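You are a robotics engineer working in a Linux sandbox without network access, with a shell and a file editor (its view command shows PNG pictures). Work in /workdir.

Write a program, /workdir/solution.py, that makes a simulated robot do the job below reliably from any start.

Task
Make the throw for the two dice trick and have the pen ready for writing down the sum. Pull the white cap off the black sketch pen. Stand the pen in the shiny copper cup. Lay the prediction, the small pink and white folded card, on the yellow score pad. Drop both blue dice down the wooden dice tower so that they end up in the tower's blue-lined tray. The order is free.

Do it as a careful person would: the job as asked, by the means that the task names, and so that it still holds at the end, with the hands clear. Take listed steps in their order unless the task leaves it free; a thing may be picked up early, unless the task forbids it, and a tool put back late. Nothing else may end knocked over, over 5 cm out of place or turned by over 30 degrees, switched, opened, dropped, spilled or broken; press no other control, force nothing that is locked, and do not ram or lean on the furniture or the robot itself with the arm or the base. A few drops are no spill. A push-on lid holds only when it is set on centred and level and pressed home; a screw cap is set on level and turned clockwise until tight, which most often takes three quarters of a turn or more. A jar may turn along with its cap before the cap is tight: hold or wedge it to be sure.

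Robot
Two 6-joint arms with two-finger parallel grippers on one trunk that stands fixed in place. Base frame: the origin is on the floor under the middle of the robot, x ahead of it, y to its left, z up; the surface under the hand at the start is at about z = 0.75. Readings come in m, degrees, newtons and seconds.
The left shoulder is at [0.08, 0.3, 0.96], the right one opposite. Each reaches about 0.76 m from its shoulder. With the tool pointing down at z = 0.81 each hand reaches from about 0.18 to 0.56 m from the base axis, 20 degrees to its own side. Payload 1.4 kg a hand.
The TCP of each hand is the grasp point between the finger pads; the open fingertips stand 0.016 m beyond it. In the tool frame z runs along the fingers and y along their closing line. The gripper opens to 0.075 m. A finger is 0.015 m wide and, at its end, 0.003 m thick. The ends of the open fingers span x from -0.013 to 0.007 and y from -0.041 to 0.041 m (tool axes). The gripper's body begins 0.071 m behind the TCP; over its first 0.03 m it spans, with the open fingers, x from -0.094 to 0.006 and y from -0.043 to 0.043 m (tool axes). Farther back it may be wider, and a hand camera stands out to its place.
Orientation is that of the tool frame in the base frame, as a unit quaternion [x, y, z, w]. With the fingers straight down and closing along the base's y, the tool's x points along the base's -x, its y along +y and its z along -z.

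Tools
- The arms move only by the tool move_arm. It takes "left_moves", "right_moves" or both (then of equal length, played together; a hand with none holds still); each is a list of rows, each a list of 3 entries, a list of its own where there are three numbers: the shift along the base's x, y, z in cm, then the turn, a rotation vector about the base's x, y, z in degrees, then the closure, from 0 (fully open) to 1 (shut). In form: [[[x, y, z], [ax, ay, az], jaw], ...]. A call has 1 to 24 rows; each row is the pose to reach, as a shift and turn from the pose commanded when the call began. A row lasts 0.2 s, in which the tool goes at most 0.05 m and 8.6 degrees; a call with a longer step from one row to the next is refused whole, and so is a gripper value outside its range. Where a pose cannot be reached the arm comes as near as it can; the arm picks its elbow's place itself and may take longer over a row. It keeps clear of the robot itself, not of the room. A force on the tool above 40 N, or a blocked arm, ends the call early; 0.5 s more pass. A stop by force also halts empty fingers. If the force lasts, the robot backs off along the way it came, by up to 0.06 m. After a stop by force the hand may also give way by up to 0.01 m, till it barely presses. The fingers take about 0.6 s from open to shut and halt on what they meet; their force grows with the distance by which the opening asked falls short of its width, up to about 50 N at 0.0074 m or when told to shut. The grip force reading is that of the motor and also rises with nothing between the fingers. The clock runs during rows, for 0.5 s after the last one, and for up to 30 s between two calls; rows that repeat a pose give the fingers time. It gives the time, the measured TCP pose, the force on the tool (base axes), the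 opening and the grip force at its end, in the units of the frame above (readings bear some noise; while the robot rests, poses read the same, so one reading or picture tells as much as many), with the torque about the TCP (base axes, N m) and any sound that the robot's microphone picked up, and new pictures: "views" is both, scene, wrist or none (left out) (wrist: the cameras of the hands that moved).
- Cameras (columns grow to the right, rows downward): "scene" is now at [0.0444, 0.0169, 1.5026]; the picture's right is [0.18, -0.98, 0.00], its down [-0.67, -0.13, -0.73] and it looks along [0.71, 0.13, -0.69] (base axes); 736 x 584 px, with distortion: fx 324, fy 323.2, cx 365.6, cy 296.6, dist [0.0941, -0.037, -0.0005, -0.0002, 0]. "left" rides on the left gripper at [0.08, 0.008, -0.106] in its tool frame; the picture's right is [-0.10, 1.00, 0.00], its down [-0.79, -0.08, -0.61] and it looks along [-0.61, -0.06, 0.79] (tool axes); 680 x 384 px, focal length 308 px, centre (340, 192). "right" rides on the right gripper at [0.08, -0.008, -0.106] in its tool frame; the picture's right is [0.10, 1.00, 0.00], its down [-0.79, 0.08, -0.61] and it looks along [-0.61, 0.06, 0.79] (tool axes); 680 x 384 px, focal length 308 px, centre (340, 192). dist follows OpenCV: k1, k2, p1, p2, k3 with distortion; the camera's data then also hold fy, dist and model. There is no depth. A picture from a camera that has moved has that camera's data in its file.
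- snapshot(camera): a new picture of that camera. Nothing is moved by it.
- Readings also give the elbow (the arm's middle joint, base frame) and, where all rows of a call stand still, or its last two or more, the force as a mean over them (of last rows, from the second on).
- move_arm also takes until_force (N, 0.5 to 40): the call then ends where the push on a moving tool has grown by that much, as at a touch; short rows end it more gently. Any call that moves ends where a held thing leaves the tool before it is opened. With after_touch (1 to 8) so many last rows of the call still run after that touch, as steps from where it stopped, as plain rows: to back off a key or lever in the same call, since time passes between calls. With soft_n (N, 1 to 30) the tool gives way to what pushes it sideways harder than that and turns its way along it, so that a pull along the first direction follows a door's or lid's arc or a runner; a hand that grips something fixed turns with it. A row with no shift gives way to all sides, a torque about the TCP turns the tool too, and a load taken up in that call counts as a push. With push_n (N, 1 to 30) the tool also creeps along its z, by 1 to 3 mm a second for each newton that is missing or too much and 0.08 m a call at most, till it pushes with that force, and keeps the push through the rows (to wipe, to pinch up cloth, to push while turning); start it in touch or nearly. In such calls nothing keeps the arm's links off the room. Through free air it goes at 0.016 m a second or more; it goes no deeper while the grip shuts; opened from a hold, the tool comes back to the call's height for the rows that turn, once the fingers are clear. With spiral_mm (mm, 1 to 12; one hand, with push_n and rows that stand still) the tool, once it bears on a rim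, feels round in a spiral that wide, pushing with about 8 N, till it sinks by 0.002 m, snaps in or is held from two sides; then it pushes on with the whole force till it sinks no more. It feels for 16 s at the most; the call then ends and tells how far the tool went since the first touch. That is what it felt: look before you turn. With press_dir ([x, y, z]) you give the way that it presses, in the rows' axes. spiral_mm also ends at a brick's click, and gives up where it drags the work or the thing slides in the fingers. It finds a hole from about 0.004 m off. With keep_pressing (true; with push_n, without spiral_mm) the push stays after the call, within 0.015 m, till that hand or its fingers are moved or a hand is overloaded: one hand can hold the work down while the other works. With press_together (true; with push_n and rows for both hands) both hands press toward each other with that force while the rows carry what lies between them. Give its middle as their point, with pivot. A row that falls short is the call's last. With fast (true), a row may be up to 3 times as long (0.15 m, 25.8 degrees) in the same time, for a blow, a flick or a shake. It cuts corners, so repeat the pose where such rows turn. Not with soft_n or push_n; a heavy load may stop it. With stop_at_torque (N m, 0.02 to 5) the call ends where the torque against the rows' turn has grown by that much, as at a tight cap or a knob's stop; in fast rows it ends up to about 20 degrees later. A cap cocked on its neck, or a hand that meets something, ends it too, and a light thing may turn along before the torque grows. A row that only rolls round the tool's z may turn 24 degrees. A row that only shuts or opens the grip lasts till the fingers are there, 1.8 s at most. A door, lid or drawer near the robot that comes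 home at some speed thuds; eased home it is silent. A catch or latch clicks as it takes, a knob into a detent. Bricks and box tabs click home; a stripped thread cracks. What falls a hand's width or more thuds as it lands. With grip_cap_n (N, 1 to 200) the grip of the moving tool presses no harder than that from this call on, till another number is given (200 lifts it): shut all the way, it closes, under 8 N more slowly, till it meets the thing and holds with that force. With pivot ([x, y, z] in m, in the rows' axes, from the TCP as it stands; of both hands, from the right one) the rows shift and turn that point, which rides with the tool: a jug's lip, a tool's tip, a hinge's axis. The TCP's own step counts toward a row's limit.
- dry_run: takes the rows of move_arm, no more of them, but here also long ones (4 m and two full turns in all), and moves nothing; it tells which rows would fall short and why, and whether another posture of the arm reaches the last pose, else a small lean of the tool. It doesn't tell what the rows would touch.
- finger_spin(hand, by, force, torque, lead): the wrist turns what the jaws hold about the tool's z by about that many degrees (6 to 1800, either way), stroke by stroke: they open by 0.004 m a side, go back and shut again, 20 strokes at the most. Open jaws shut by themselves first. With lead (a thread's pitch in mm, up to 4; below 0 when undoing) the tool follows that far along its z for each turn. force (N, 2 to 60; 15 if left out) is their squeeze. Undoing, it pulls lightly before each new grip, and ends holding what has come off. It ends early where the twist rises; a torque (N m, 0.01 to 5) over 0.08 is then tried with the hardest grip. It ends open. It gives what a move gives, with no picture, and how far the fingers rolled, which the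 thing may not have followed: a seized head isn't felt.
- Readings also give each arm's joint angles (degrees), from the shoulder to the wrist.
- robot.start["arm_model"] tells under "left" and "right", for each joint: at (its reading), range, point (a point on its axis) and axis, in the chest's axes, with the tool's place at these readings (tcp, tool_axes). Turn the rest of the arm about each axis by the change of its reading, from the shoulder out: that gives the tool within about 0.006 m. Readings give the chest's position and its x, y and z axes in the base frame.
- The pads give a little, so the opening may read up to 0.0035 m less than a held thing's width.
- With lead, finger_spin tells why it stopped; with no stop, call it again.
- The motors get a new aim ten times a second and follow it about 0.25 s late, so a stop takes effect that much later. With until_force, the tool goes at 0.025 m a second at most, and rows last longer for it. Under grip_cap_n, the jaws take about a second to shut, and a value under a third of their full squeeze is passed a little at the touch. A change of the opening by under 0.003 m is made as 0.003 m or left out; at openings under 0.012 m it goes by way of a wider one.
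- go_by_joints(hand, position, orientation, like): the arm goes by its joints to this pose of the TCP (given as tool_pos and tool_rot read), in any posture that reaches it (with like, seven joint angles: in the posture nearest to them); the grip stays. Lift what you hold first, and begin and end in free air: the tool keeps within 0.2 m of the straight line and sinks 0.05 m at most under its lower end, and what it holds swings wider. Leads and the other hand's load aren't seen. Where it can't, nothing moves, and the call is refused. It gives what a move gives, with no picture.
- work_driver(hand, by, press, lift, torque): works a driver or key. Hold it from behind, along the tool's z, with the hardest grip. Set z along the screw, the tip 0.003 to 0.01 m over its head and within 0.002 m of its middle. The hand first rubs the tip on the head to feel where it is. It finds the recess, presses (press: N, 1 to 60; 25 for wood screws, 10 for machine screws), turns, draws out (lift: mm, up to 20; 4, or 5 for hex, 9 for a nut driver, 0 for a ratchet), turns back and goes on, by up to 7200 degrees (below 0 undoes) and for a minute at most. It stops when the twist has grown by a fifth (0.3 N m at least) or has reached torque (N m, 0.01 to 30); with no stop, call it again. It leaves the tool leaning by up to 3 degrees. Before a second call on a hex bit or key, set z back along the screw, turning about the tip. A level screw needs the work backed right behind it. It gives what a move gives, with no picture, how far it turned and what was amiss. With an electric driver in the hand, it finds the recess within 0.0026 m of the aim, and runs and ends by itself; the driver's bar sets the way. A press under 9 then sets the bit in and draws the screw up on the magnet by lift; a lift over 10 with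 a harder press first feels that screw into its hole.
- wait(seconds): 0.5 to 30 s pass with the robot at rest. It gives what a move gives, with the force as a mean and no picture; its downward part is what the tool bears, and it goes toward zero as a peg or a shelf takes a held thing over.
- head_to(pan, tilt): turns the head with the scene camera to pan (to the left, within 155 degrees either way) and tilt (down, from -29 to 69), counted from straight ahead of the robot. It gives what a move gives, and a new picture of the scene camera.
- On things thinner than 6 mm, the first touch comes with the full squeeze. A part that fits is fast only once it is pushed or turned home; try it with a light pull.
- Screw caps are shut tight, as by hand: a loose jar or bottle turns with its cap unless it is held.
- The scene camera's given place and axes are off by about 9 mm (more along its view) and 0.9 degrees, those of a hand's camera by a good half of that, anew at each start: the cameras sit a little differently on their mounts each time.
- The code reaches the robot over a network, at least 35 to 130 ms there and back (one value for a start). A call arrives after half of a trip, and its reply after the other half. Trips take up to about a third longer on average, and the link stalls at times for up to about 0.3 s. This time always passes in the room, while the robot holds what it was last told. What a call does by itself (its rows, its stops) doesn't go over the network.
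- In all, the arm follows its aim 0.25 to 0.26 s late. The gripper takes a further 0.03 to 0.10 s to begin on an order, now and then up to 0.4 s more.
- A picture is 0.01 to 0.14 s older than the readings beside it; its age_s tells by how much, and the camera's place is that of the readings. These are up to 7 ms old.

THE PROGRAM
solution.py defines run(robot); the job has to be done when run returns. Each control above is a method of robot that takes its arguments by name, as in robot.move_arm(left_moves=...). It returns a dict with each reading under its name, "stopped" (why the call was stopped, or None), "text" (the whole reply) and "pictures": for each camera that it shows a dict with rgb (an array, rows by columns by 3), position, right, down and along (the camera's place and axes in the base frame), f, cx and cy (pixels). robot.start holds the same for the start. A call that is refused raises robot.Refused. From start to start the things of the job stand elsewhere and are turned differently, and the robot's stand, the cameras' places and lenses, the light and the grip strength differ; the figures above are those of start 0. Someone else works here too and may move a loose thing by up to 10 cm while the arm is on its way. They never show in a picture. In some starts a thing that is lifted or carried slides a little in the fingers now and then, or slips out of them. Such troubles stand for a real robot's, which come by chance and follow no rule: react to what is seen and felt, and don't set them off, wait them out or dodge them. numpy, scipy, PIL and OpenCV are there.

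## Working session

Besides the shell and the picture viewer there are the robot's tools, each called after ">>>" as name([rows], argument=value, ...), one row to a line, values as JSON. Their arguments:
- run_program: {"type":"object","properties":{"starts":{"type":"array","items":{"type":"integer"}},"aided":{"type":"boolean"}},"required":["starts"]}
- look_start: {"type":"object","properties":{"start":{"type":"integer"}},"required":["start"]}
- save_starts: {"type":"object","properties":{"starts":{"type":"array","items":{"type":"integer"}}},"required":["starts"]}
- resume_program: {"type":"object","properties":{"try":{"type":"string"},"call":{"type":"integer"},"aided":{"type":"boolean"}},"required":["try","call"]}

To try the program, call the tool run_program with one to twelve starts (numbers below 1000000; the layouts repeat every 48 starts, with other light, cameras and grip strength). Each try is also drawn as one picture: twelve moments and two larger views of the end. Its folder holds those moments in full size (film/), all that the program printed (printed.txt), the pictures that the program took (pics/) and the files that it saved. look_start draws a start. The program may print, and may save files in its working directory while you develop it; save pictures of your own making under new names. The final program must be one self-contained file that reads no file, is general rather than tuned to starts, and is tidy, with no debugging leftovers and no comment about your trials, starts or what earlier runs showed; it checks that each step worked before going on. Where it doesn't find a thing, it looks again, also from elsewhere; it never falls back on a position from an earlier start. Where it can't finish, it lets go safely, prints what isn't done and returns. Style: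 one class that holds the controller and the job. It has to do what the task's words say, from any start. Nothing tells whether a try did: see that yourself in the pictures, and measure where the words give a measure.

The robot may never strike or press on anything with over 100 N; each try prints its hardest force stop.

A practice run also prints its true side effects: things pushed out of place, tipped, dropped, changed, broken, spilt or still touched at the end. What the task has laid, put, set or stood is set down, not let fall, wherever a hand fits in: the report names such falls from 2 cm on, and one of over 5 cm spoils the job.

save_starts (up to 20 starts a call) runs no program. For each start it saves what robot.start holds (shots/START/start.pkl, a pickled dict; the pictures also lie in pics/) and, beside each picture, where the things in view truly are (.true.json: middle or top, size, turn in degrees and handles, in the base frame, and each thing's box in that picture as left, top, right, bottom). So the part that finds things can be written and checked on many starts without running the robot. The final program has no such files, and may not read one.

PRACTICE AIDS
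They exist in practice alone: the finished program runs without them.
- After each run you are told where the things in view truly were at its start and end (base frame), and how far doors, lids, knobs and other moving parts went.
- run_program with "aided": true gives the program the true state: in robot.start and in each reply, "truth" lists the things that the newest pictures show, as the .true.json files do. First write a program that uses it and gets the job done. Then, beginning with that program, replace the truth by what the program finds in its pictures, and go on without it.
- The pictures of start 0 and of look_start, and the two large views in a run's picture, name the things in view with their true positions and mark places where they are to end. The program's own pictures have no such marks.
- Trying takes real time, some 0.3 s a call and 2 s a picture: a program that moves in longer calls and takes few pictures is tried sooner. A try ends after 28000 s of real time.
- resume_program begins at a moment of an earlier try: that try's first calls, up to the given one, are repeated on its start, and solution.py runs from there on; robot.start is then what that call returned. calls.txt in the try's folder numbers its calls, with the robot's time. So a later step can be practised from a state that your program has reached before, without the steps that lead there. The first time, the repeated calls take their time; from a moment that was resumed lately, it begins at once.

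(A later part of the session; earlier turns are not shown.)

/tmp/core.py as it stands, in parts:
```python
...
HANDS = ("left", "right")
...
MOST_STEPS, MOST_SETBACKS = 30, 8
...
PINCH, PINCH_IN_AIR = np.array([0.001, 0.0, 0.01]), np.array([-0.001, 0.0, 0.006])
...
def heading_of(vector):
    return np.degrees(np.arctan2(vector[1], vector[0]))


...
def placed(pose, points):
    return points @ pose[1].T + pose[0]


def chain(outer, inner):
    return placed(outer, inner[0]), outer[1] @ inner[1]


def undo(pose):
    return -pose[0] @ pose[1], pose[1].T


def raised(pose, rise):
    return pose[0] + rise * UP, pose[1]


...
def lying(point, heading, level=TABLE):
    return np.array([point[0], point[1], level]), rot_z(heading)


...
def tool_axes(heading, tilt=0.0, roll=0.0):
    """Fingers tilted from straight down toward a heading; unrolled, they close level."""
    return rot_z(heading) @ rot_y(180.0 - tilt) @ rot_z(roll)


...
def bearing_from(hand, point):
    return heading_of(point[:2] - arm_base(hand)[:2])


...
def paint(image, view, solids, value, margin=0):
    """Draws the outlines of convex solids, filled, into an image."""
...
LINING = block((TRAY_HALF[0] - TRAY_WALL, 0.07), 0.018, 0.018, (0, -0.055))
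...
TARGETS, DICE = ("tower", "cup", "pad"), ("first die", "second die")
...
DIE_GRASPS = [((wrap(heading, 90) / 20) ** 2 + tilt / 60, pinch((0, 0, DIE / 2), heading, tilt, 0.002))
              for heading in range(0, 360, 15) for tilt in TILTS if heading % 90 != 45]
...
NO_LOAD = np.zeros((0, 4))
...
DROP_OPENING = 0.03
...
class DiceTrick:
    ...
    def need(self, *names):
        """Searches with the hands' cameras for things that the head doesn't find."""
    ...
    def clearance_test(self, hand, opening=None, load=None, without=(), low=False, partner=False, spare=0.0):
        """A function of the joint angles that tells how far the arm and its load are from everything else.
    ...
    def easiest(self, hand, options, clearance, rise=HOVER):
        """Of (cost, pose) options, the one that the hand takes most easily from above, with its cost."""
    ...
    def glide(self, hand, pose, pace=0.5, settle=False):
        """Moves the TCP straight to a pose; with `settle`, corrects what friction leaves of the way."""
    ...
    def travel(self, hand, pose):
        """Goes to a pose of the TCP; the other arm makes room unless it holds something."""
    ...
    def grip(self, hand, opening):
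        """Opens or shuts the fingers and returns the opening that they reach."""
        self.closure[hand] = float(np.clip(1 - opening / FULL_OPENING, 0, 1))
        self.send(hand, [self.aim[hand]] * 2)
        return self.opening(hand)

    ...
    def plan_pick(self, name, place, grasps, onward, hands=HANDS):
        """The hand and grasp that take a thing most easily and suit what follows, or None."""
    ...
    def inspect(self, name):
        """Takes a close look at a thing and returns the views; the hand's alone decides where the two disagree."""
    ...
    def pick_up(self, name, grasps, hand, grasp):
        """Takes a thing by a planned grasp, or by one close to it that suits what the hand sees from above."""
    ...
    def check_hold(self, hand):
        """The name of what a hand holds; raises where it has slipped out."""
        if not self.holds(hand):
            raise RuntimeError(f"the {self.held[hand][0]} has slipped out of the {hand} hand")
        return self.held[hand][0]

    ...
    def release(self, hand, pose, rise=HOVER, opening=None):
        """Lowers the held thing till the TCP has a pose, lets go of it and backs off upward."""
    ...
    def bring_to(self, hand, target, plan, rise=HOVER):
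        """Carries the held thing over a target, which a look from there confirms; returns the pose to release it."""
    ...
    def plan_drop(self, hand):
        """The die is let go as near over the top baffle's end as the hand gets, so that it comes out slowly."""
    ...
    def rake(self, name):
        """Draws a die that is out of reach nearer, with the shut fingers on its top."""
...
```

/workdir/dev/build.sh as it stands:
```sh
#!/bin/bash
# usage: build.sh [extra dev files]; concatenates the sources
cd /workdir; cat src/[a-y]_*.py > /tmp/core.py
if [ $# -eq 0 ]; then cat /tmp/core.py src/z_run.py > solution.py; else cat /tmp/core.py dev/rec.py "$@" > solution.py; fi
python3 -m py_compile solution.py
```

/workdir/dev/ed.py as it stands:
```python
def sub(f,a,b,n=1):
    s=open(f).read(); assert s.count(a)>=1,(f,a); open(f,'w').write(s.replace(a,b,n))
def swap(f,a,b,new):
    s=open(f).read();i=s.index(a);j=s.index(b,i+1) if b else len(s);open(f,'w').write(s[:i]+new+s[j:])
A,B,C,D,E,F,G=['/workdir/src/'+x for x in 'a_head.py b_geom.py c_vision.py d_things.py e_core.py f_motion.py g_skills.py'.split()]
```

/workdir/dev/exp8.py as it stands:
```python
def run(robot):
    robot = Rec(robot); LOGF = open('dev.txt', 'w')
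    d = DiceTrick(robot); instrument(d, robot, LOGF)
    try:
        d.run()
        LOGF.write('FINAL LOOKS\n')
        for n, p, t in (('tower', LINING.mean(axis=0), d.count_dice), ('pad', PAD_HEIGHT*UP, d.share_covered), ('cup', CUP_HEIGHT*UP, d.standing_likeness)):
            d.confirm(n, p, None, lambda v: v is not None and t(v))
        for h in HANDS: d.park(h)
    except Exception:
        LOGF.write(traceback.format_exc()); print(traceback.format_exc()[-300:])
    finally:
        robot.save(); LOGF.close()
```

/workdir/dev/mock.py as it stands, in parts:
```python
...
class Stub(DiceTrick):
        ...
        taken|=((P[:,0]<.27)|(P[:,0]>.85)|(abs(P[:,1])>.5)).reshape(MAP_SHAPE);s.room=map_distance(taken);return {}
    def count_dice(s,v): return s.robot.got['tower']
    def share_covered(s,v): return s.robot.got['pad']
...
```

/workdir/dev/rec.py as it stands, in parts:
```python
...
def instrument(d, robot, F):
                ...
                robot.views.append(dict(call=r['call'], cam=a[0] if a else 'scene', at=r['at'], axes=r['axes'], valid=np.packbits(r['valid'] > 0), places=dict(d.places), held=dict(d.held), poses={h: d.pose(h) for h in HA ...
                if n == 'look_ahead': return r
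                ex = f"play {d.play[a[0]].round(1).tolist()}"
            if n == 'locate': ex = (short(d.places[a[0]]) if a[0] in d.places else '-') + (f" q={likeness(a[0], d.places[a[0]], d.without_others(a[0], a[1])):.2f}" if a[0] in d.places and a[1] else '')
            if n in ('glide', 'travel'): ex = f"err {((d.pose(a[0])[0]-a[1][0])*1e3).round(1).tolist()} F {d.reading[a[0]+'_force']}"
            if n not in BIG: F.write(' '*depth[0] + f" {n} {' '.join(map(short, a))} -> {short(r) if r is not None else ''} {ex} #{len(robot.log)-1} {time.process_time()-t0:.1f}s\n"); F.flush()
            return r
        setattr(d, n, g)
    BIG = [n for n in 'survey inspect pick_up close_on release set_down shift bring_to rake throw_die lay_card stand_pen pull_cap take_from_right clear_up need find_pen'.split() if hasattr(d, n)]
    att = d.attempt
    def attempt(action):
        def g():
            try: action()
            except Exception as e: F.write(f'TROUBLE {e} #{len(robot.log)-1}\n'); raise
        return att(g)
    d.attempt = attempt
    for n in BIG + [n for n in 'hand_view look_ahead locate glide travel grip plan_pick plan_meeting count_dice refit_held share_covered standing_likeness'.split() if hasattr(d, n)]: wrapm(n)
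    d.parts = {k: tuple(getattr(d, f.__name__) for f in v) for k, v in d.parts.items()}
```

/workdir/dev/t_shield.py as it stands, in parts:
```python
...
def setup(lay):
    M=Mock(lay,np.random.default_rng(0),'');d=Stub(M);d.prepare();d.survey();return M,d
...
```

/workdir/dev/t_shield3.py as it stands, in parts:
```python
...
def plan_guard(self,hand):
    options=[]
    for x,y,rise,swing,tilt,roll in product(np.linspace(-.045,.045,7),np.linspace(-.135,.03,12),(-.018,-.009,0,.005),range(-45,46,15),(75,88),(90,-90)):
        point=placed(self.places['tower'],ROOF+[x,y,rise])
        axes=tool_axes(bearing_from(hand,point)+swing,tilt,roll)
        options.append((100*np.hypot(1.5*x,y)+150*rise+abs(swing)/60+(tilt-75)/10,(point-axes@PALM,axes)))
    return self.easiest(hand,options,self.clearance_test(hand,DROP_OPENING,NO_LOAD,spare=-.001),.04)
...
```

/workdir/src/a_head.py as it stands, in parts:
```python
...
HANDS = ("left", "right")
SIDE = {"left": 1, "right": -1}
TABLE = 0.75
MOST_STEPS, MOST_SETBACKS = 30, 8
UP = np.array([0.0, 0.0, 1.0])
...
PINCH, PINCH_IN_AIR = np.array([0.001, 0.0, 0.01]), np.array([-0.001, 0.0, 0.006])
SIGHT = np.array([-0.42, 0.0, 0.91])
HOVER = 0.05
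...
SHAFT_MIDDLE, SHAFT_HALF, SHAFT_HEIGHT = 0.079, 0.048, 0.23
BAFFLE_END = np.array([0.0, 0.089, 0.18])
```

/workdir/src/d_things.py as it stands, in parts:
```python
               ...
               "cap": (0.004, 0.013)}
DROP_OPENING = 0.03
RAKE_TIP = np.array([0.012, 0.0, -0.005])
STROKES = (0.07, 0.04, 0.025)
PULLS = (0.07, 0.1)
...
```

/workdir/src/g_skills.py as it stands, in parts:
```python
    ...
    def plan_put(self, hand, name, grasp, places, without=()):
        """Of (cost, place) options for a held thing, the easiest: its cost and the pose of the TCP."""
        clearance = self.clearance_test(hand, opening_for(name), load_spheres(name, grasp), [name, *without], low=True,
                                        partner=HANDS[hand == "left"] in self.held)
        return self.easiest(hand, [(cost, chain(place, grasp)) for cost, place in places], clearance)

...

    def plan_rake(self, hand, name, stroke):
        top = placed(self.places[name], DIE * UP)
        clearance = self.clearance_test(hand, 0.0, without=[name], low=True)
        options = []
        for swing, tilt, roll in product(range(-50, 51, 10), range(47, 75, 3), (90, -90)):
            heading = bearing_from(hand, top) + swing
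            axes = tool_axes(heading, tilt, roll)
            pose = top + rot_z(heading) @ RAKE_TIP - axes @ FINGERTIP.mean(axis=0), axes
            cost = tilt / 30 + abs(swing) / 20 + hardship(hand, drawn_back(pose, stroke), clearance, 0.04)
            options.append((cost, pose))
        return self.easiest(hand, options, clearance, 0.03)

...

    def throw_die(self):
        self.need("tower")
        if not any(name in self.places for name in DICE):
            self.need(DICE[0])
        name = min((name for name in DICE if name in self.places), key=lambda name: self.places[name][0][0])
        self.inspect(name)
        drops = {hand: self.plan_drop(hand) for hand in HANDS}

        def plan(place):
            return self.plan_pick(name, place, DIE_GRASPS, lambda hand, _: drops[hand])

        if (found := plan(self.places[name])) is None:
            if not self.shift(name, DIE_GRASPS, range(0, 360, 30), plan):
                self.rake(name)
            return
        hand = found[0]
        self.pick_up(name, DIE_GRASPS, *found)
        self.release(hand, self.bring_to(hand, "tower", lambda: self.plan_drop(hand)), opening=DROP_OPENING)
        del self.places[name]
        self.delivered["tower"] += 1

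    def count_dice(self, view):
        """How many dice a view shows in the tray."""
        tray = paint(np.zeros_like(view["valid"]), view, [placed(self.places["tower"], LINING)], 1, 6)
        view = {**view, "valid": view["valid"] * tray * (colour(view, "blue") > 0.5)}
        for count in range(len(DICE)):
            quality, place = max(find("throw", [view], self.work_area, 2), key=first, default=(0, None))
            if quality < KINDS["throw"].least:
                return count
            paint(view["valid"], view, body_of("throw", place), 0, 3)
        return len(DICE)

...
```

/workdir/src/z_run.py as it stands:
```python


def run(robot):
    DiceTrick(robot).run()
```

```bash
cd /workdir; cat > /tmp/e1.py <<'EOF'
exec(open('/workdir/dev/ed.py').read())
sub(A,'SIDE = {"left": 1, "right": -1}\n','SIDE = {"left": 1, "right": -1}\nOTHER = {"left": "right", "right": "left"}\n')
sub(A,'SIGHT = np.array','PALM = np.array([-0.03, 0.0, -0.045])\nSIGHT = np.array')
sub(A,'BAFFLE_END = np.array([0.0, 0.089, 0.18])','BAFFLE_END, OVER_TRAY = np.array([0.0, 0.089, 0.18]), np.array([0.0, -0.09, 0.074])')
sub(F,'HANDS[hand == "left"]','OTHER[hand]',9)
sub(G,'HANDS[hand == "left"]','OTHER[hand]',9)
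sub(G,'''    def plan_rake(self''','''    def plan_guard(self, hand, partner=False):
        """Where a hand, on its side, best covers the tray's far end, so that a lively die doesn't jump out."""
        options = []
        for shift in product(np.linspace(-0.045, 0.045, 7), np.linspace(-0.075, 0.03, 8), (-0.009, 0.0, 0.005)):
            point = placed(self.places["tower"], OVER_TRAY + shift)
            for swing, roll in product(range(-45, 46, 15), (90, -90)):
                axes = tool_axes(bearing_from(hand, point) + swing, 75, roll)
                cost = 100 * np.hypot(1.5 * shift[0], shift[1]) + 150 * shift[2] + abs(swing) / 60
                options.append((cost, (point - axes @ PALM, axes)))
        clearance = self.clearance_test(hand, DROP_OPENING, NO_LOAD, partner=partner, spare=-0.001)
        return self.easiest(hand, options, clearance, 0.04)

    def plan_rake(self''')
swap(G,'    def throw_die(self):','    def count_dice','''    def drop_die(self, hand):
        """Lets the held die fall down the tower, while the other hand guards the tray if it reaches there."""
        pose, other = self.bring_to(hand, "tower", lambda: self.plan_drop(hand)), OTHER[hand]
        name = self.check_hold(hand)
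        self.delivered["tower"] += 1
        guard = self.plan_guard(other, partner=True)[1] if self.setbacks < MOST_SETBACKS // 2 else None
        if guard is not None:
            self.grip(other, DROP_OPENING)
            self.travel(other, raised(guard, 0.03))
            self.glide(other, guard, settle=True)
        self.release(hand, pose, opening=DROP_OPENING)
        del self.places[name]
        if guard is not None:
            self.glide(other, raised(guard, 0.04))

    def throw_die(self):
        self.need("tower")
        if not any(name in self.places for name in DICE):
            self.need(DICE[0])
        name = min((name for name in DICE if name in self.places), key=lambda name: self.places[name][0][0])
        self.inspect(name)
        drops = {hand: self.plan_drop(hand) for hand in HANDS}
        able = [hand for hand in HANDS if drops[hand][1] is not None]
        for hands in ([hand for hand in able if self.plan_guard(OTHER[hand])[1] is not None], able):

            def plan(place):
                return self.plan_pick(name, place, DIE_GRASPS, lambda hand, _: drops[hand], hands)

            if (found := plan(self.places[name])) is not None:
                self.pick_up(name, DIE_GRASPS, *found)
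                return self.drop_die(found[0])
            if self.shift(name, DIE_GRASPS, range(0, 360, 30), plan):
                return
        self.rake(name)

''')
EOF
python3 /tmp/e1.py; sed -i "s/rake throw_die/rake drop_die throw_die/; s/plan_pick plan_meeting/plan_pick plan_guard plan_drop plan_meeting/" dev/rec.py; dev/build.sh; awk 'length>120' src/*.py; head -20 dev/t_shield.py; head -12 dev/t_find.py; ls runs/034*/ | head -30
```

```text
import sys,os,pickle
ARG=sys.argv[1:];sys.argv=['x','0','0']; exec(open('/workdir/dev/mock.py').read().split("if __name__=='__main__':\n  mode")[0])
import dsim3
from scipy.spatial import ConvexHull
PAR=[(.72,.45),(.8,.1)]
if not os.path.exists('/tmp/ex2.pkl'):
    D=[]
    for e,mu in PAR:
        ex=dsim3.exits(2500,e,mu);end,TR=dsim3.run(ex,e,mu,trace=True);out=~np.isnan(end[0][:,0]);T={}
        for i,p in TR:
            for a,b in zip(i[out[i]],p[out[i]]):
                if abs(b[0])<.066 and b[1]>-.145: T.setdefault(a,[]).append(b)
        D.append((ex,[np.array(t) for t in T.values()],end))
    pickle.dump(D,open('/tmp/ex2.pkl','wb'))
D=pickle.load(open('/tmp/ex2.pkl','rb'))
TRJ=[t for d in D for t in d[1][:150]];PT=np.vstack(TRJ);ID=np.repeat(np.arange(len(TRJ)),[len(t) for t in TRJ]);k=PT[:,2]>.024;PT,ID=PT[k],ID[k]
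def solids(opening):
    tip=[(6,0,15.5),(6,3,15.5),(-4,0,15),(-4,3,15)];waist=[(6,0,-10),(6,7,-10),(-22,0,-10),(-22,5,-10)];root=[(4,0,-70),(4,16,-70),(-85,0,-70),(-85,16,-70)]
    S=[(np.array(p)/1e3+[0,opening/2,0])*[1,s,1] for s in(1,-1) for p in(tip+waist,waist+root)]
    return S+[box((-.094,-.043,-.101),(.006,.043,-.071)),np.vstack([ring(.03,-.1),ring(.03,-.19)])+[-.044,0,0]]
exec(open('/workdir/dev/load.py').read())
import time
NAMES={'die':'blue die','cup':'conjuring cup','pad':'score pad','card':'folded card','pen':'black sketch pen','tower':'dice tower','cap':'pen cap'}
def tplaces(s,k):
    out=[]
    for t in truth(s)[NAMES[k]]:
        p=lying(t['centre'],t['yaw'])
        if k=='pen': p=lying(t['centre'],t['yaw']+180);p=(placed(p,np.array([-0.064,0,0])),p[1])
        out.append(p)
    return out
def err(s,k,p):
    t=min(tplaces(s,k),key=lambda t:length(middle_of(k,t)-middle_of(k,p)));e=(middle_of(k,p)-middle_of(k,t))[:2]*1e3
runs/034_start9600/:
calls.txt
dev.txt
film
film.png
log.pkl
pics
printed.txt
solution.py
views.pkl
wall.pkl

runs/034_start9601/:
calls.txt
dev.txt
film
film.png
log.pkl
pics
printed.txt
solution.py
views.pkl
wall.pkl

runs/034_start9603/:
calls.txt
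dev.txt
film
film.png
log.pkl
```

```bash
cd /workdir; sed -n 20,50p dev/t_shield.py; cat > dev/t_g4.py <<'EOF'
import sys
A3=sys.argv[1:];sys.argv=['x','[]','l'];sys.path.insert(0,'/workdir/dev');exec(open('/workdir/dev/t_shield.py').read().split("if __name__=='__main__':\n  rng")[0])
for lay in eval(A3[0]):
    M,d=setup(lay if isinstance(lay,int) else 8)
    if not isinstance(lay,int): d.places['tower']=lying(np.array(lay[:2])/1e3,lay[2])
    T=d.places['tower']
    for n in DICE: d.places.pop(n)
    for h in HANDS:
        drop,dp=d.plan_drop(OTHER[h])
        if not np.isfinite(drop): continue
        t0=time.time();c,p=d.plan_guard(h);t0=time.time()-t0
        dd=f"drop {drop:.1f} z{(placed(dp,PINCH)[2]-.93)*1e3:.0f} t{np.degrees(np.arccos(-dp[1][2,2])):.0f}"
        if p is None: print(lay,(T[0][:2]*1e3).round(),round(heading_of(T[1][:,0])),h,dd,'none',round(t0,1));continue
        q=chain(undo(T),p)
        print(lay,(T[0][:2]*1e3).round(),round(heading_of(T[1][:,0])),h,dd,f'guard {c:.1f} {t0:.1f}s',(placed(q,PALM)*1e3).round(),round(heading_of(q[1][:,2])),round(q[1][2,1]),flush=True)
EOF
python3 dev/t_g4.py "range(20)"
```

```text
    return S+[box((-.094,-.043,-.101),(.006,.043,-.071)),np.vstack([ring(.03,-.1),ring(.03,-.19)])+[-.044,0,0]]
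SD={}
def sdf(opening):
    if opening not in SD:
        lo=np.array([-.13,-.09,-.22]);cell=.002;P=np.stack(np.meshgrid(*[np.arange(a,b,cell) for a,b in zip(lo,(.04,.09,.05))],indexing='ij'),-1).astype(np.float32)
        G=np.full(P.shape[:3],9,np.float32);GR=np.zeros(P.shape,np.float32)
        for s in solids(opening):
            eq=ConvexHull(s).equations.astype(np.float32);eq=np.unique(eq.round(5),axis=0);g=np.full(G.shape,-9,np.float32);gr=np.zeros_like(GR)
            for q in eq: d=P@q[:3]+q[3]-.001;m=d>g;g[m]=d[m];gr[m]=q[:3]
            m=g<G;G[m]=g[m];GR[m]=gr[m]
        SD[opening]=G,GR,lo,cell
    return SD[opening]
def score(pose,opening):
    G,_,lo,cell=sdf(opening);C=np.clip(np.rint(((PT-pose[0])@pose[1]-lo)/cell).astype(int),0,np.array(G.shape)-1)
    return len(np.unique(ID[G[tuple(C.T)]<.009]))/len(TRJ)
def verify(pose,opening):
    r=[]
    for (e,mu),(ex,_,end0) in zip(PAR,D):
        k=dsim3.energy(ex)>.04;end,_=dsim3.run([a[k] for a in ex],e,mu,shield=(pose,sdf(opening)),T=.8)
        sp=lambda end:np.linalg.norm(end[2][~np.isnan(end[0][:,0])][:,:2],axis=1)
        a,b=sp(end),sp([x[k] for x in end0]);r+=[len(a)/len(b),(a>.5).sum()/(b>.5).sum()]
    return np.round(r,2)
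def setup(lay):
    M=Mock(lay,np.random.default_rng(0),'');d=Stub(M);d.prepare();d.survey();return M,d
if __name__=='__main__':
  rng=np.random.default_rng(0)
  for lay in eval(ARG[0]):
    M,d=setup(lay);T=d.places['tower']
    for n in DICE: d.places.pop(n)
    drop={h:d.plan_drop(h)[0] for h in HANDS};h='left' if ARG[1]=='l' else 'right'
    if not np.isfinite(drop[HANDS[h=='left']]): print(lay,'no drop');continue
0 [ 635. -199.] -105 left drop 3.3 z36 t65 guard 1.9 0.3s [  0. -90.  79.] 61 -1
1 [ 677. -336.] 23 left drop 2.8 z36 t50 none 0.2
2 [ 617. -331.] 26 left drop 2.4 z36 t40 none 0.2
2 [ 617. -331.] 26 right drop 11.2 z70 t90 guard 1.9 0.4s [  0. -90.  79.] -37 -1
3 [ 546. -247.] -133 left drop 1.6 z36 t40 guard 1.9 0.2s [ -0. -90.  79.] 84 1
4 [ 566. -239.] -38 left drop 1.7 z36 t45 guard 9.6 0.2s [-45. -75.  79.] -15 -1
4 [ 566. -239.] -38 right drop 8.2 z55 t80 guard 2.4 0.3s [ -0. -90.  79.] 7 -1
5 [ 601. -247.] -107 left drop 2.2 z36 t55 guard 1.9 0.2s [  0. -90.  79.] 58 1
6 [ 602. -287.] 19 left drop 2.2 z36 t40 none 0.1
6 [ 602. -287.] 19 right drop 8.2 z55 t75 guard 1.9 0.3s [ -0. -90.  79.] -26 -1
7 [610. -76.] -69 left drop 2.9 z36 t65 guard 1.9 0.2s [  0. -90.  79.] 28 1
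7 [610. -76.] -69 right drop 7.8 z55 t75 guard 1.9 0.3s [  0. -90.  79.] 91 1
8 [ 672. -285.] -179 left drop 2.6 z36 t50 guard 10.5 0.1s [  45. -165.   65.] 142 1
9 [ 503. -290.] -136 left drop 1.5 z36 t40 guard 1.9 0.4s [  0. -90.  79.] 82 -1
10 [ 513. -266.] -128 left drop 1.4 z36 t40 guard 1.9 0.4s [  0. -90.  79.] 75 1
11 [ 543. -385.] 133 left drop 2.4 z36 t25 none 0.2
12 [ 467. -302.] -60 left drop 1.3 z36 t40 guard 5.0 0.3s [-15. -90.  79.] -3 -1
12 [ 467. -302.] -60 right drop 8.7 z55 t80 guard 2.7 0.2s [  0. -90.  79.] 7 -1
13 [ 615. -374.] -155 left drop 2.5 z36 t50 guard 10.2 0.3s [  15. -165.   79.] 107 1
14 [ 635. -225.] -177 left drop 2.1 z36 t45 guard 4.0 0.4s [  -0. -105.   79.] 141 1
15 [629. -72.] -9 left drop 4.7 z43 t60 guard 4.8 0.3s [-15. -75.  79.] -30 -1
15 [629. -72.] -9 right drop 4.9 z43 t60 guard 1.9 0.4s [ -0. -90.  79.] 23 1
16 [ 562. -244.] -178 left drop 1.8 z36 t40 guard 1.9 0.4s [ -0. -90.  79.] 136 1
17 [ 543. -335.] -30 left drop 1.8 z36 t40 none 0.2
18 [ 609. -184.] -78 left drop 2.0 z36 t60 guard 1.9 0.3s [  0. -90.  79.] 31 -1
19 [ 537. -219.] -174 left drop 1.8 z36 t40 guard 1.9 0.4s [  0. -90.  79.] 131 1
```

```bash
cd /workdir; cat > /tmp/e1.py <<'EOF'
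exec(open('/workdir/dev/ed.py').read())
swap(G,'        drops = {hand: self.plan_drop(hand) for hand in HANDS}','            if (found := plan(self.places[name])) is not None:','''        costs = {hand: self.plan_drop(hand)[0] + 2 * min(self.plan_guard(OTHER[hand])[0], UNGUARDED) for hand in HANDS}
        for hands in ([hand for hand in HANDS if costs[hand] < min(costs.values()) + 6], HANDS):

            def plan(place):
                return self.plan_pick(name, place, DIE_GRASPS, lambda hand, _: (costs[hand], None), hands)

''')
sub(D,'DROP_OPENING = 0.03\n','DROP_OPENING = 0.03\nUNGUARDED = 12\n')
sub(G,'''        tray = paint(np.zeros_like(view["valid"]), view, [placed(self.places["tower"], LINING)], 1, 6)
''','''        up_to_ramp = np.vstack([LINING, LINING + [0.0, 0.02, 0.0]])
        tray = paint(np.zeros_like(view["valid"]), view, [placed(self.places["tower"], up_to_ramp)], 1, 6)
''')
EOF
python3 /tmp/e1.py; dev/build.sh; awk 'length>120' src/*.py; (python3 dev/mock.py 0 10 > /tmp/m1.txt & python3 dev/mock.py 10 20 > /tmp/m2.txt; wait); cat /tmp/m1.txt /tmp/m2.txt
```

```text
0 ok 305s  
1 ok 218s  
2 ok 269s  
3 ok 268s  
4 ok 263s  
5 ok 256s  
6 ok 257s  
7 ok 261s  
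8 ok 256s  
9 ok 265s  
10 ok 261s  
11 ok 224s  
12 ok 263s {'tower#2': 1} 
13 ok 283s  
14 ok 257s  
15 ok 242s  
16 ok 262s  
17 ok 208s  
18 ok 307s  
19 ok 274s  
```

```bash
cd /workdir; dev/build.sh dev/exp8.py
```

```text
(no output)
```

>>> run_program(starts=[9650,9652,9654,9656,9661,9660,9663,9655])

```text
start 9650: the program ran to its end; ended at 651 s after 263 calls; force stops 0; side effects: none; picture: runs/037_start9650/film.png
truly, at the start (base frame, m): black sketch pen middle [0.395, 0.044, 0.755], turned -85.0 degrees; folded card middle [0.425, 0.267, 0.75], turned -114.0 degrees; score pad middle [0.587, 0.186, 0.754], turned 137.0 degrees; blue die middle [0.475, -0.095, 0.759], turned 178.0 degrees; dice tower middle [0.617, -0.331, 0.865], turned 26.0 degrees; blue die middle [0.597, -0.015, 0.759], turned 23.0 degrees; folded card leaf middle [0.419, 0.27, 0.764], turned to 0.3 degrees (shut -50.0, open 120.0); conjuring cup middle [0.347, 0.203, 0.79], turned 158.0 degrees; pen cap middle [0.39, 0.101, 0.755], turned -85.0 degrees; dice drawer middle [0.479, 0.5, 0.643], slid to 0.0 (shut 0.0, open 0.3); white die middle [0.585, 0.595, 0.758], turned -40.0 degrees; white die middle [0.55, 0.65, 0.758], turned -78.0 degrees; dice tray middle [0.395, 0.685, 0.769], turned -88.0 degrees; white die middle [0.615, 0.65, 0.758], turned -110.0 degrees
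truly, at the end (base frame, m): black sketch pen middle [0.366, 0.217, 0.814], turned -141.0 degrees; copper cup top [0.347, 0.203, 0.754], turned 158.0 degrees; score pad middle [0.587, 0.186, 0.754], turned 137.0 degrees; blue die middle [0.624, -0.405, 0.765], turned -36.0 degrees; dice tower middle [0.617, -0.331, 0.865], turned 26.0 degrees; dice tray middle [0.395, 0.685, 0.769], turned -88.0 degrees; conjuring cup middle [0.347, 0.203, 0.79], turned 158.0 degrees; white die middle [0.55, 0.65, 0.758], turned -78.0 degrees; dice drawer middle [0.479, 0.5, 0.643], slid to 0.0 (shut 0.0, open 0.3); paper drawer middle [0.479, -0.6, 0.643], slid to 0.0 (shut 0.0, open 0.3)
truly, parts that move: folded card leaf turns from -50 (shut) to 120 (open) degrees: 0.3 at the start, -1.1 to 2.2 on the way, 0.7 at the end; dice drawer slides from 0 (shut) to 300 (open) mm: 0 at the start, 0 to 0 on the way, 0 at the end; card box tongue turns from 0 (shut) to 95 (open) degrees: -7 at the start, -7 to -7 on the way, -7 at the end; card box flap turns from 0 (shut) to 90 (open) degrees: 37 at the start, 37 to 37 on the way, 37 at the end; paper drawer slides from 0 (shut) to 300 (open) mm: 0 at the start, 0 to 0 on the way, 0 at the end; dice cage turns from 0 (shut) to 180 (open) degrees: 0 at the start, 0 to 0 on the way, 0 at the end; number nine tile turns from 0 (shut) to 118 (open) degrees: -0 at the start, -0 to -0 on the way, -0 at the end; number eight tile turns from 0 (shut) to 118 (open) degrees: -0 at the start, -0 to -0 on the way, -0 at the end
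Setback: the card has been moved
Setback: the left hand missed the cap
Done: both dice down the tower, into its tray
Done: the card on the pad
Done: the cap off the pen and the pen in the cup

start 9652: the program ran to its end; ended at 489 s after 200 calls; force stops 0; side effects: none; picture: runs/037_start9652/film.png
truly, at the start (base frame, m): black sketch pen middle [0.345, 0.144, 0.755], turned -85.0 degrees; copper cup top [0.365, 0.37, 0.754], turned -45.0 degrees; folded card middle [0.444, 0.37, 0.75], turned 93.0 degrees; score pad middle [0.63, 0.17, 0.754], turned -108.0 degrees; blue die middle [0.494, -0.049, 0.759], turned -162.0 degrees; dice tower middle [0.566, -0.239, 0.865], turned -38.0 degrees; blue die middle [0.514, 0.031, 0.759], turned 93.0 degrees; conjuring cup middle [0.365, 0.37, 0.79], turned -45.0 degrees; folded card leaf middle [0.451, 0.371, 0.764], turned to 0.3 degrees (shut -50.0, open 120.0); pen cap middle [0.34, 0.201, 0.755], turned -85.0 degrees; paper drawer middle [0.429, -0.5, 0.643], slid to 0.0 (shut 0.0, open 0.3); dice drawer middle [0.429, 0.6, 0.643], slid to 0.0 (shut 0.0, open 0.3); card box tongue middle [0.794, -0.186, 0.769], turned to -7.0 degrees (shut 0.0, open 95.0); card box flap middle [0.793, -0.185, 0.758], turned to 37.0 degrees (shut 0.0, open 90.0)
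truly, at the end (base frame, m): black sketch pen middle [0.36, 0.369, 0.818], turned -102.0 degrees; copper cup top [0.365, 0.37, 0.754], turned -45.0 degrees; folded card middle [0.602, 0.174, 0.758], turned 101.0 degrees; score pad middle [0.63, 0.17, 0.754], turned -108.0 degrees; blue die middle [0.577, -0.283, 0.765], turned -136.0 degrees; dice tower middle [0.566, -0.239, 0.865], turned -38.0 degrees; blue die middle [0.559, -0.296, 0.765], turned -67.0 degrees; conjuring cup middle [0.365, 0.37, 0.79], turned -45.0 degrees; dice tray middle [0.345, 0.785, 0.769], turned -88.0 degrees; coin middle [0.46, -0.75, 0.751], turned -90.0 degrees; dice drawer middle [0.429, 0.6, 0.643], slid to 0.0 (shut 0.0, open 0.3); paper drawer middle [0.429, -0.5, 0.643], slid to 0.0 (shut 0.0, open 0.3); coin middle [0.485, -0.722, 0.751], turned -10.0 degrees; coin middle [0.472, -0.782, 0.751], turned -50.0 degrees; white die middle [0.5, 0.75, 0.758], turned -78.0 degrees; white die middle [0.535, 0.695, 0.758], turned -40.0 degrees
truly, parts that move: folded card leaf turns from -50 (shut) to 120 (open) degrees: 0.3 at the start, -3 to 1.1 on the way, 0.8 at the end; paper drawer slides from 0 (shut) to 300 (open) mm: 0 at the start, 0 to 0 on the way, 0 at the end; dice drawer slides from 0 (shut) to 300 (open) mm: 0 at the start, 0 to 0 on the way, 0 at the end; card box tongue turns from 0 (shut) to 95 (open) degrees: -7 at the start, -7 to -7 on the way, -7 at the end; card box flap turns from 0 (shut) to 90 (open) degrees: 37 at the start, 37 to 37 on the way, 37 at the end; dice cage turns from 0 (shut) to 180 (open) degrees: 0 at the start, 0 to 0 on the way, 0 at the end; number nine tile turns from 0 (shut) to 118 (open) degrees: -0 at the start, -0 to -0 on the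 way, -0 at the end; card box right tab turns from 90 (shut) to 95 (open) degrees: 80 at the start, 80 to 80 on the way, 80 at the end
Setback: the card is not where it was seen
Done: both dice down the tower, into its tray
Done: the card on the pad
Done: the cap off the pen and the pen in the cup

start 9654: the program ran to its end; ended at 481 s after 193 calls; force stops 0; side effects: none; picture: runs/037_start9654/film.png
truly, at the start (base frame, m): black sketch pen middle [0.345, 0.094, 0.755], turned -85.0 degrees; copper cup top [0.372, 0.309, 0.754], turned 179.0 degrees; folded card middle [0.454, 0.382, 0.75], turned -36.0 degrees; score pad middle [0.616, 0.179, 0.754], turned -93.0 degrees; blue die middle [0.366, -0.062, 0.759], turned -11.0 degrees; dice tower middle [0.602, -0.287, 0.865], turned 19.0 degrees; blue die middle [0.499, 0.021, 0.759], turned 2.0 degrees; conjuring cup middle [0.372, 0.309, 0.79], turned 179.0 degrees; folded card leaf middle [0.45, 0.376, 0.764], turned to 0.3 degrees (shut -50.0, open 120.0); pen cap middle [0.34, 0.151, 0.755], turned -85.0 degrees; dice drawer middle [0.429, 0.55, 0.643], slid to 0.0 (shut 0.0, open 0.3); white die middle [0.535, 0.645, 0.758], turned -40.0 degrees; card box tongue middle [0.794, -0.236, 0.769], turned to -7.0 degrees (shut 0.0, open 95.0); card box flap middle [0.793, -0.235, 0.758], turned to 37.0 degrees (shut 0.0, open 90.0); card box middle [0.824, -0.277, 0.76], turned -144.0 degrees
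truly, at the end (base frame, m): black sketch pen middle [0.381, 0.332, 0.815], turned -118.0 degrees; copper cup top [0.372, 0.309, 0.754], turned 179.0 degrees; folded card middle [0.608, 0.192, 0.758], turned -5.0 degrees; score pad middle [0.616, 0.179, 0.754], turned -93.0 degrees; blue die middle [0.585, -0.348, 0.765], turned -176.0 degrees; dice tower middle [0.602, -0.287, 0.865], turned 19.0 degrees; dice tray middle [0.345, 0.735, 0.769], turned -88.0 degrees; conjuring cup middle [0.372, 0.309, 0.79], turned 179.0 degrees; paper drawer middle [0.429, -0.55, 0.643], slid to 0.0 (shut 0.0, open 0.3); dice drawer middle [0.429, 0.55, 0.643], slid to 0.0 (shut 0.0, open 0.3); white die middle [0.5, 0.7, 0.758], turned -78.0 degrees; coin middle [0.46, -0.8, 0.751], turned -90.0 degrees; coin middle [0.485, -0.772, 0.751], turned -10.0 degrees; white die middle [0.535, 0.645, 0.758], turned -40.0 degrees
truly, parts that move: folded card leaf turns from -50 (shut) to 120 (open) degrees: 0.3 at the start, -10.6 to 1.5 on the way, 1 at the end; dice drawer slides from 0 (shut) to 300 (open) mm: 0 at the start, 0 to 0 on the way, 0 at the end; card box tongue turns from 0 (shut) to 95 (open) degrees: -7 at the start, -7 to -7 on the way, -7 at the end; card box flap turns from 0 (shut) to 90 (open) degrees: 37 at the start, 37 to 37 on the way, 37 at the end; paper drawer slides from 0 (shut) to 300 (open) mm: 0 at the start, 0 to 0 on the way, 0 at the end; dice cage turns from 0 (shut) to 180 (open) degrees: 0 at the start, 0 to 0 on the way, 0 at the end
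Done: both dice down the tower, into its tray
Done: the card on the pad
Done: the cap off the pen and the pen in the cup

start 9656: the program ran to its end; ended at 475 s after 187 calls; force stops 0; side effects: none; picture: runs/037_start9656/film.png
truly, at the start (base frame, m): black sketch pen middle [0.395, 0.094, 0.755], turned -85.0 degrees; copper cup top [0.367, 0.293, 0.754], turned 163.0 degrees; folded card middle [0.511, 0.355, 0.75], turned -120.0 degrees; score pad middle [0.644, 0.109, 0.754], turned 100.0 degrees; blue die middle [0.519, -0.091, 0.759], turned -17.0 degrees; dice tower middle [0.672, -0.285, 0.865], turned -179.0 degrees; blue die middle [0.565, -0.002, 0.759], turned -133.0 degrees; conjuring cup middle [0.367, 0.293, 0.79], turned 163.0 degrees; folded card leaf middle [0.505, 0.358, 0.764], turned to 0.3 degrees (shut -50.0, open 120.0); pen cap middle [0.39, 0.151, 0.755], turned -85.0 degrees; paper drawer middle [0.479, -0.55, 0.643], slid to 0.0 (shut 0.0, open 0.3); dice drawer middle [0.479, 0.55, 0.643], slid to 0.0 (shut 0.0, open 0.3); white die middle [0.585, 0.645, 0.758], turned -40.0 degrees
truly, at the end (base frame, m): black sketch pen middle [0.367, 0.294, 0.818], turned 102.0 degrees; copper cup top [0.367, 0.293, 0.754], turned 163.0 degrees; folded card middle [0.65, 0.101, 0.758], turned 130.0 degrees; score pad middle [0.644, 0.109, 0.754], turned 100.0 degrees; blue die middle [0.688, -0.245, 0.765], turned 127.0 degrees; dice tower middle [0.672, -0.285, 0.865], turned -179.0 degrees; blue die middle [0.69, -0.27, 0.765], turned -152.0 degrees; dice tray middle [0.395, 0.735, 0.769], turned -88.0 degrees; conjuring cup middle [0.367, 0.293, 0.79], turned 163.0 degrees; dice drawer middle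 [0.479, 0.55, 0.643], slid to 0.0 (shut 0.0, open 0.3); paper drawer middle [0.479, -0.55, 0.643], slid to 0.0 (shut 0.0, open 0.3)
truly, parts that move: folded card leaf turns from -50 (shut) to 120 (open) degrees: 0.3 at the start, 0.3 to 4.9 on the way, 0.4 at the end; paper drawer slides from 0 (shut) to 300 (open) mm: 0 at the start, 0 to 0 on the way, 0 at the end; dice drawer slides from 0 (shut) to 300 (open) mm: 0 at the start, 0 to 0 on the way, 0 at the end; card box tongue turns from 0 (shut) to 95 (open) degrees: -7 at the start, -7 to -7 on the way, -7 at the end; card box flap turns from 0 (shut) to 90 (open) degrees: 37 at the start, 37 to 37 on the way, 37 at the end; dice cage turns from 0 (shut) to 180 (open) degrees: 0 at the start, 0 to 0 on the way, 0 at the end; number nine tile turns from 0 (shut) to 118 (open) degrees: -0 at the start, -0 to -0 on the way, -0 at the end; number eight tile turns from 0 (shut) to 118 (open) degrees: -0 at the start, -0 to -0 on the way, -0 at the end
Done: both dice down the tower, into its tray
Done: the card on the pad
Done: the cap off the pen and the pen in the cup

start 9661: the program ran to its end; ended at 561 s after 223 calls; force stops 0; side effects: none; picture: runs/037_start9661/film.png
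truly, at the start (base frame, m): black sketch pen middle [0.445, 0.044, 0.755], turned -85.0 degrees; copper cup top [0.359, 0.101, 0.754], turned -54.0 degrees; folded card middle [0.571, 0.172, 0.75], turned -60.0 degrees; score pad middle [0.659, 0.034, 0.754], turned 6.0 degrees; blue die middle [0.599, -0.084, 0.759], turned 133.0 degrees; dice tower middle [0.615, -0.374, 0.865], turned -155.0 degrees; blue die middle [0.761, -0.121, 0.759], turned -137.0 degrees; conjuring cup middle [0.359, 0.101, 0.79], turned -54.0 degrees; pen cap middle [0.44, 0.101, 0.755], turned -85.0 degrees; folded card leaf middle [0.564, 0.168, 0.764], turned to 0.3 degrees (shut -50.0, open 120.0); dice drawer middle [0.529, 0.5, 0.643], slid to 0.0 (shut 0.0, open 0.3); white die middle [0.635, 0.595, 0.758], turned -40.0 degrees; paper drawer middle [0.529, -0.6, 0.643], slid to 0.0 (shut 0.0, open 0.3); dice tray middle [0.445, 0.685, 0.769], turned -88.0 degrees; white die middle [0.6, 0.65, 0.758], turned -78.0 degrees
truly, at the end (base frame, m): black sketch pen middle [0.337, 0.09, 0.815], turned -135.0 degrees; copper cup top [0.359, 0.101, 0.754], turned -54.0 degrees; score pad middle [0.659, 0.034, 0.754], turned 7.0 degrees; blue die middle [0.564, -0.276, 0.765], turned 130.0 degrees; dice tower middle [0.615, -0.374, 0.865], turned -155.0 degrees; blue die middle [0.565, -0.305, 0.765], turned -38.0 degrees; dice tray middle [0.445, 0.685, 0.769], turned -88.0 degrees
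truly, parts that move: folded card leaf turns from -50 (shut) to 120 (open) degrees: 0.3 at the start, -0.3 to 2 on the way, 1.5 at the end; dice drawer slides from 0 (shut) to 300 (open) mm: 0 at the start, 0 to 0 on the way, 0 at the end; paper drawer slides from 0 (shut) to 300 (open) mm: 0 at the start, 0 to 0 on the way, 0 at the end; card box tongue turns from 0 (shut) to 95 (open) degrees: -7 at the start, -7 to -7 on the way, -7 at the end; card box flap turns from 0 (shut) to 90 (open) degrees: 37 at the start, 37 to 37 on the way, 37 at the end; card box right tab turns from 90 (shut) to 95 (open) degrees: 80 at the start, 80 to 80 on the way, 80 at the end; dice cage turns from 0 (shut) to 180 (open) degrees: 0 at the start, 0 to 0 on the way, 0 at the end; number nine tile turns from 0 (shut) to 118 (open) degrees: -0 at the start, -0 to -0 on the way, -0 at the end
Done: both dice down the tower, into its tray
Done: the card on the pad
Done: the cap off the pen and the pen in the cup

start 9660: the program ran to its end; ended at 465 s after 186 calls; force stops 0; side effects: none; picture: runs/037_start9660/film.png
truly, at the start (base frame, m): black sketch pen middle [0.345, 0.094, 0.755], turned -85.0 degrees; folded card middle [0.378, 0.356, 0.75], turned 126.0 degrees; score pad middle [0.549, 0.103, 0.754], turned -80.0 degrees; blue die middle [0.458, -0.128, 0.759], turned -160.0 degrees; dice tower middle [0.467, -0.302, 0.865], turned -60.0 degrees; blue die middle [0.642, -0.134, 0.759], turned -80.0 degrees; folded card leaf middle [0.384, 0.361, 0.764], turned to 0.3 degrees (shut -50.0, open 120.0); conjuring cup middle [0.309, 0.246, 0.79], turned 50.0 degrees; pen cap middle [0.34, 0.151, 0.755], turned -85.0 degrees; dice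 drawer middle [0.429, 0.55, 0.643], slid to 0.0 (shut 0.0, open 0.3); paper drawer middle [0.429, -0.55, 0.643], slid to 0.0 (shut 0.0, open 0.3); white die middle [0.535, 0.645, 0.758], turned -40.0 degrees
truly, at the end (base frame, m): black sketch pen middle [0.308, 0.248, 0.818], turned -140.0 degrees; copper cup top [0.309, 0.246, 0.754], turned 50.0 degrees; folded card middle [0.528, 0.1, 0.758], turned 86.0 degrees; score pad middle [0.549, 0.103, 0.754], turned -80.0 degrees; blue die middle [0.39, -0.333, 0.765], turned 28.0 degrees; dice tower middle [0.467, -0.302, 0.865], turned -60.0 degrees; blue die middle [0.391, -0.373, 0.765], turned 157.0 degrees; dice tray middle [0.345, 0.735, 0.769], turned -88.0 degrees; conjuring cup middle [0.309, 0.246, 0.79], turned 50.0 degrees; dice drawer middle [0.429, 0.55, 0.643], slid to 0.0 (shut 0.0, open 0.3); paper drawer middle [0.429, -0.55, 0.643], slid to 0.0 (shut 0.0, open 0.3); white die middle [0.5, 0.7, 0.758], turned -78.0 degrees; white die middle [0.535, 0.645, 0.758], turned -40.0 degrees; coin middle [0.46, -0.8, 0.751], turned -90.0 degrees
truly, parts that move: folded card leaf turns from -50 (shut) to 120 (open) degrees: 0.3 at the start, 0.3 to 11.7 on the way, 0.9 at the end; dice drawer slides from 0 (shut) to 300 (open) mm: 0 at the start, 0 to 0 on the way, 0 at the end; paper drawer slides from 0 (shut) to 300 (open) mm: 0 at the start, 0 to 0 on the way, 0 at the end; card box tongue turns from 0 (shut) to 95 (open) degrees: -7 at the start, -7 to -7 on the way, -7 at the end; card box flap turns from 0 (shut) to 90 (open) degrees: 37 at the start, 37 to 37 on the way, 37 at the end; card box right tab turns from 90 (shut) to 95 (open) degrees: 80 at the start, 80 to 80 on the way, 80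 at the end
Done: both dice down the tower, into its tray
Done: the card on the pad
Done: the cap off the pen and the pen in the cup

start 9663: the program ran to its end; ended at 457 s after 184 calls; force stops 0; side effects: none; picture: runs/037_start9663/film.png
truly, at the start (base frame, m): black sketch pen middle [0.345, 0.144, 0.755], turned -85.0 degrees; folded card middle [0.471, 0.293, 0.75], turned 10.0 degrees; score pad middle [0.56, 0.19, 0.754], turned 168.0 degrees; blue die middle [0.408, 0.068, 0.759], turned 110.0 degrees; dice tower middle [0.629, -0.072, 0.865], turned -9.0 degrees; blue die middle [0.515, 0.074, 0.759], turned -120.0 degrees; conjuring cup middle [0.306, 0.332, 0.79], turned 46.0 degrees; folded card leaf middle [0.472, 0.286, 0.764], turned to 0.3 degrees (shut -50.0, open 120.0); pen cap middle [0.34, 0.201, 0.755], turned -85.0 degrees; paper drawer middle [0.429, -0.5, 0.643], slid to 0.0 (shut 0.0, open 0.3); card box right tab middle [0.774, -0.206, 0.76], turned to 80.0 degrees (shut 90.0, open 95.0); card box tongue middle [0.794, -0.186, 0.769], turned to -7.0 degrees (shut 0.0, open 95.0)
truly, at the end (base frame, m): black sketch pen middle [0.314, 0.355, 0.815], turned -100.0 degrees; copper cup top [0.306, 0.332, 0.754], turned 46.0 degrees; folded card middle [0.554, 0.203, 0.758], turned 84.0 degrees; score pad middle [0.56, 0.19, 0.754], turned 168.0 degrees; blue die middle [0.607, -0.082, 0.765], turned -154.0 degrees; dice tower middle [0.629, -0.072, 0.865], turned -9.0 degrees; blue die middle [0.614, -0.187, 0.765], turned -86.0 degrees; conjuring cup middle [0.306, 0.332, 0.79], turned 46.0 degrees; dice tray middle [0.345, 0.785, 0.769], turned -88.0 degrees; coin middle [0.46, -0.75,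 0.751], turned -90.0 degrees; dice drawer middle [0.429, 0.6, 0.643], slid to 0.0 (shut 0.0, open 0.3); paper drawer middle [0.429, -0.5, 0.643], slid to 0.0 (shut 0.0, open 0.3); coin middle [0.485, -0.722, 0.751], turned -10.0 degrees; coin middle [0.472, -0.782, 0.751], turned -50.0 degrees; white die middle [0.5, 0.75, 0.758], turned -78.0 degrees; white die middle [0.535, 0.695, 0.758], turned -40.0 degrees
truly, parts that move: folded card leaf turns from -50 (shut) to 120 (open) degrees: 0.3 at the start, -23.8 to 4.7 on the way, 0.1 at the end; paper drawer slides from 0 (shut) to 300 (open) mm: 0 at the start, 0 to 0 on the way, 0 at the end; card box right tab turns from 90 (shut) to 95 (open) degrees: 80 at the start, 80 to 80 on the way, 80 at the end; card box tongue turns from 0 (shut) to 95 (open) degrees: -7 at the start, -7 to -7 on the way, -7 at the end; dice drawer slides from 0 (shut) to 300 (open) mm: 0 at the start, 0 to 0 on the way, 0 at the end; card box flap turns from 0 (shut) to 90 (open) degrees: 37 at the start, 37 to 37 on the way, 37 at the end; dice cage turns from 0 (shut) to 180 (open) degrees: 0 at the start, 0 to 0 on the way, 0 at the end
Done: both dice down the tower, into its tray
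Done: the card on the pad
Done: the cap off the pen and the pen in the cup

start 9655: the program ran to its end; ended at 479 s after 188 calls; force stops 0; side effects: none; picture: runs/037_start9655/film.png
truly, at the start (base frame, m): black sketch pen middle [0.395, 0.144, 0.755], turned -85.0 degrees; folded card middle [0.513, 0.369, 0.75], turned 49.0 degrees; score pad middle [0.617, 0.191, 0.754], turned -147.0 degrees; blue die middle [0.381, 0.002, 0.759], turned 88.0 degrees; dice tower middle [0.61, -0.076, 0.865], turned -69.0 degrees; blue die middle [0.649, 0.075, 0.759], turned 141.0 degrees; conjuring cup middle [0.326, 0.344, 0.79], turned 88.0 degrees; pen cap middle [0.39, 0.201, 0.755], turned -85.0 degrees; folded card leaf middle [0.518, 0.364, 0.764], turned to 0.3 degrees (shut -50.0, open 120.0); paper drawer middle [0.479, -0.5, 0.643], slid to 0.0 (shut 0.0, open 0.3)
truly, at the end (base frame, m): black sketch pen middle [0.324, 0.343, 0.818], turned -102.0 degrees; copper cup top [0.326, 0.344, 0.754], turned 88.0 degrees; folded card middle [0.613, 0.215, 0.758], turned -6.0 degrees; score pad middle [0.617, 0.191, 0.754], turned -147.0 degrees; blue die middle [0.554, -0.117, 0.765], turned -41.0 degrees; dice tower middle [0.61, -0.076, 0.865], turned -69.0 degrees; blue die middle [0.594, -0.099, 0.765], turned 114.0 degrees; conjuring cup middle [0.326, 0.344, 0.79], turned 88.0 degrees; dice tray middle [0.395, 0.785, 0.769], turned -88.0 degrees; pen cap middle [0.323, 0.191, 0.755], turned -140.0 degrees
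truly, parts that move: folded card leaf turns from -50 (shut) to 120 (open) degrees: 0.3 at the start, 0.3 to 4.7 on the way, 0.8 at the end; paper drawer slides from 0 (shut) to 300 (open) mm: 0 at the start, 0 to 0 on the way, 0 at the end; card box tongue turns from 0 (shut) to 95 (open) degrees: -7 at the start, -7 to -7 on the way, -7 at the end; card box flap turns from 0 (shut) to 90 (open) degrees: 37 at the start, 37 to 37 on the way, 37 at the end; card box right tab turns from 90 (shut) to 95 (open) degrees: 80 at the start, 80 to 80 on the way, 80 at the end; dice drawer slides from 0 (shut) to 300 (open) mm: 0 at the start, 0 to 0 on the way, 0 at the end; dice cage turns from 0 (shut) to 180 (open) degrees: 0 at the start, 0 to 0 on the way, 0 at the end; number nine tile turns from 0 (shut) to 118 (open) degrees: -0 at the start, -0 to -0 on the way, -0 at the end
Done: both dice down the tower, into its tray
Done: the card on the pad
Done: the cap off the pen and the pen in the cup
```

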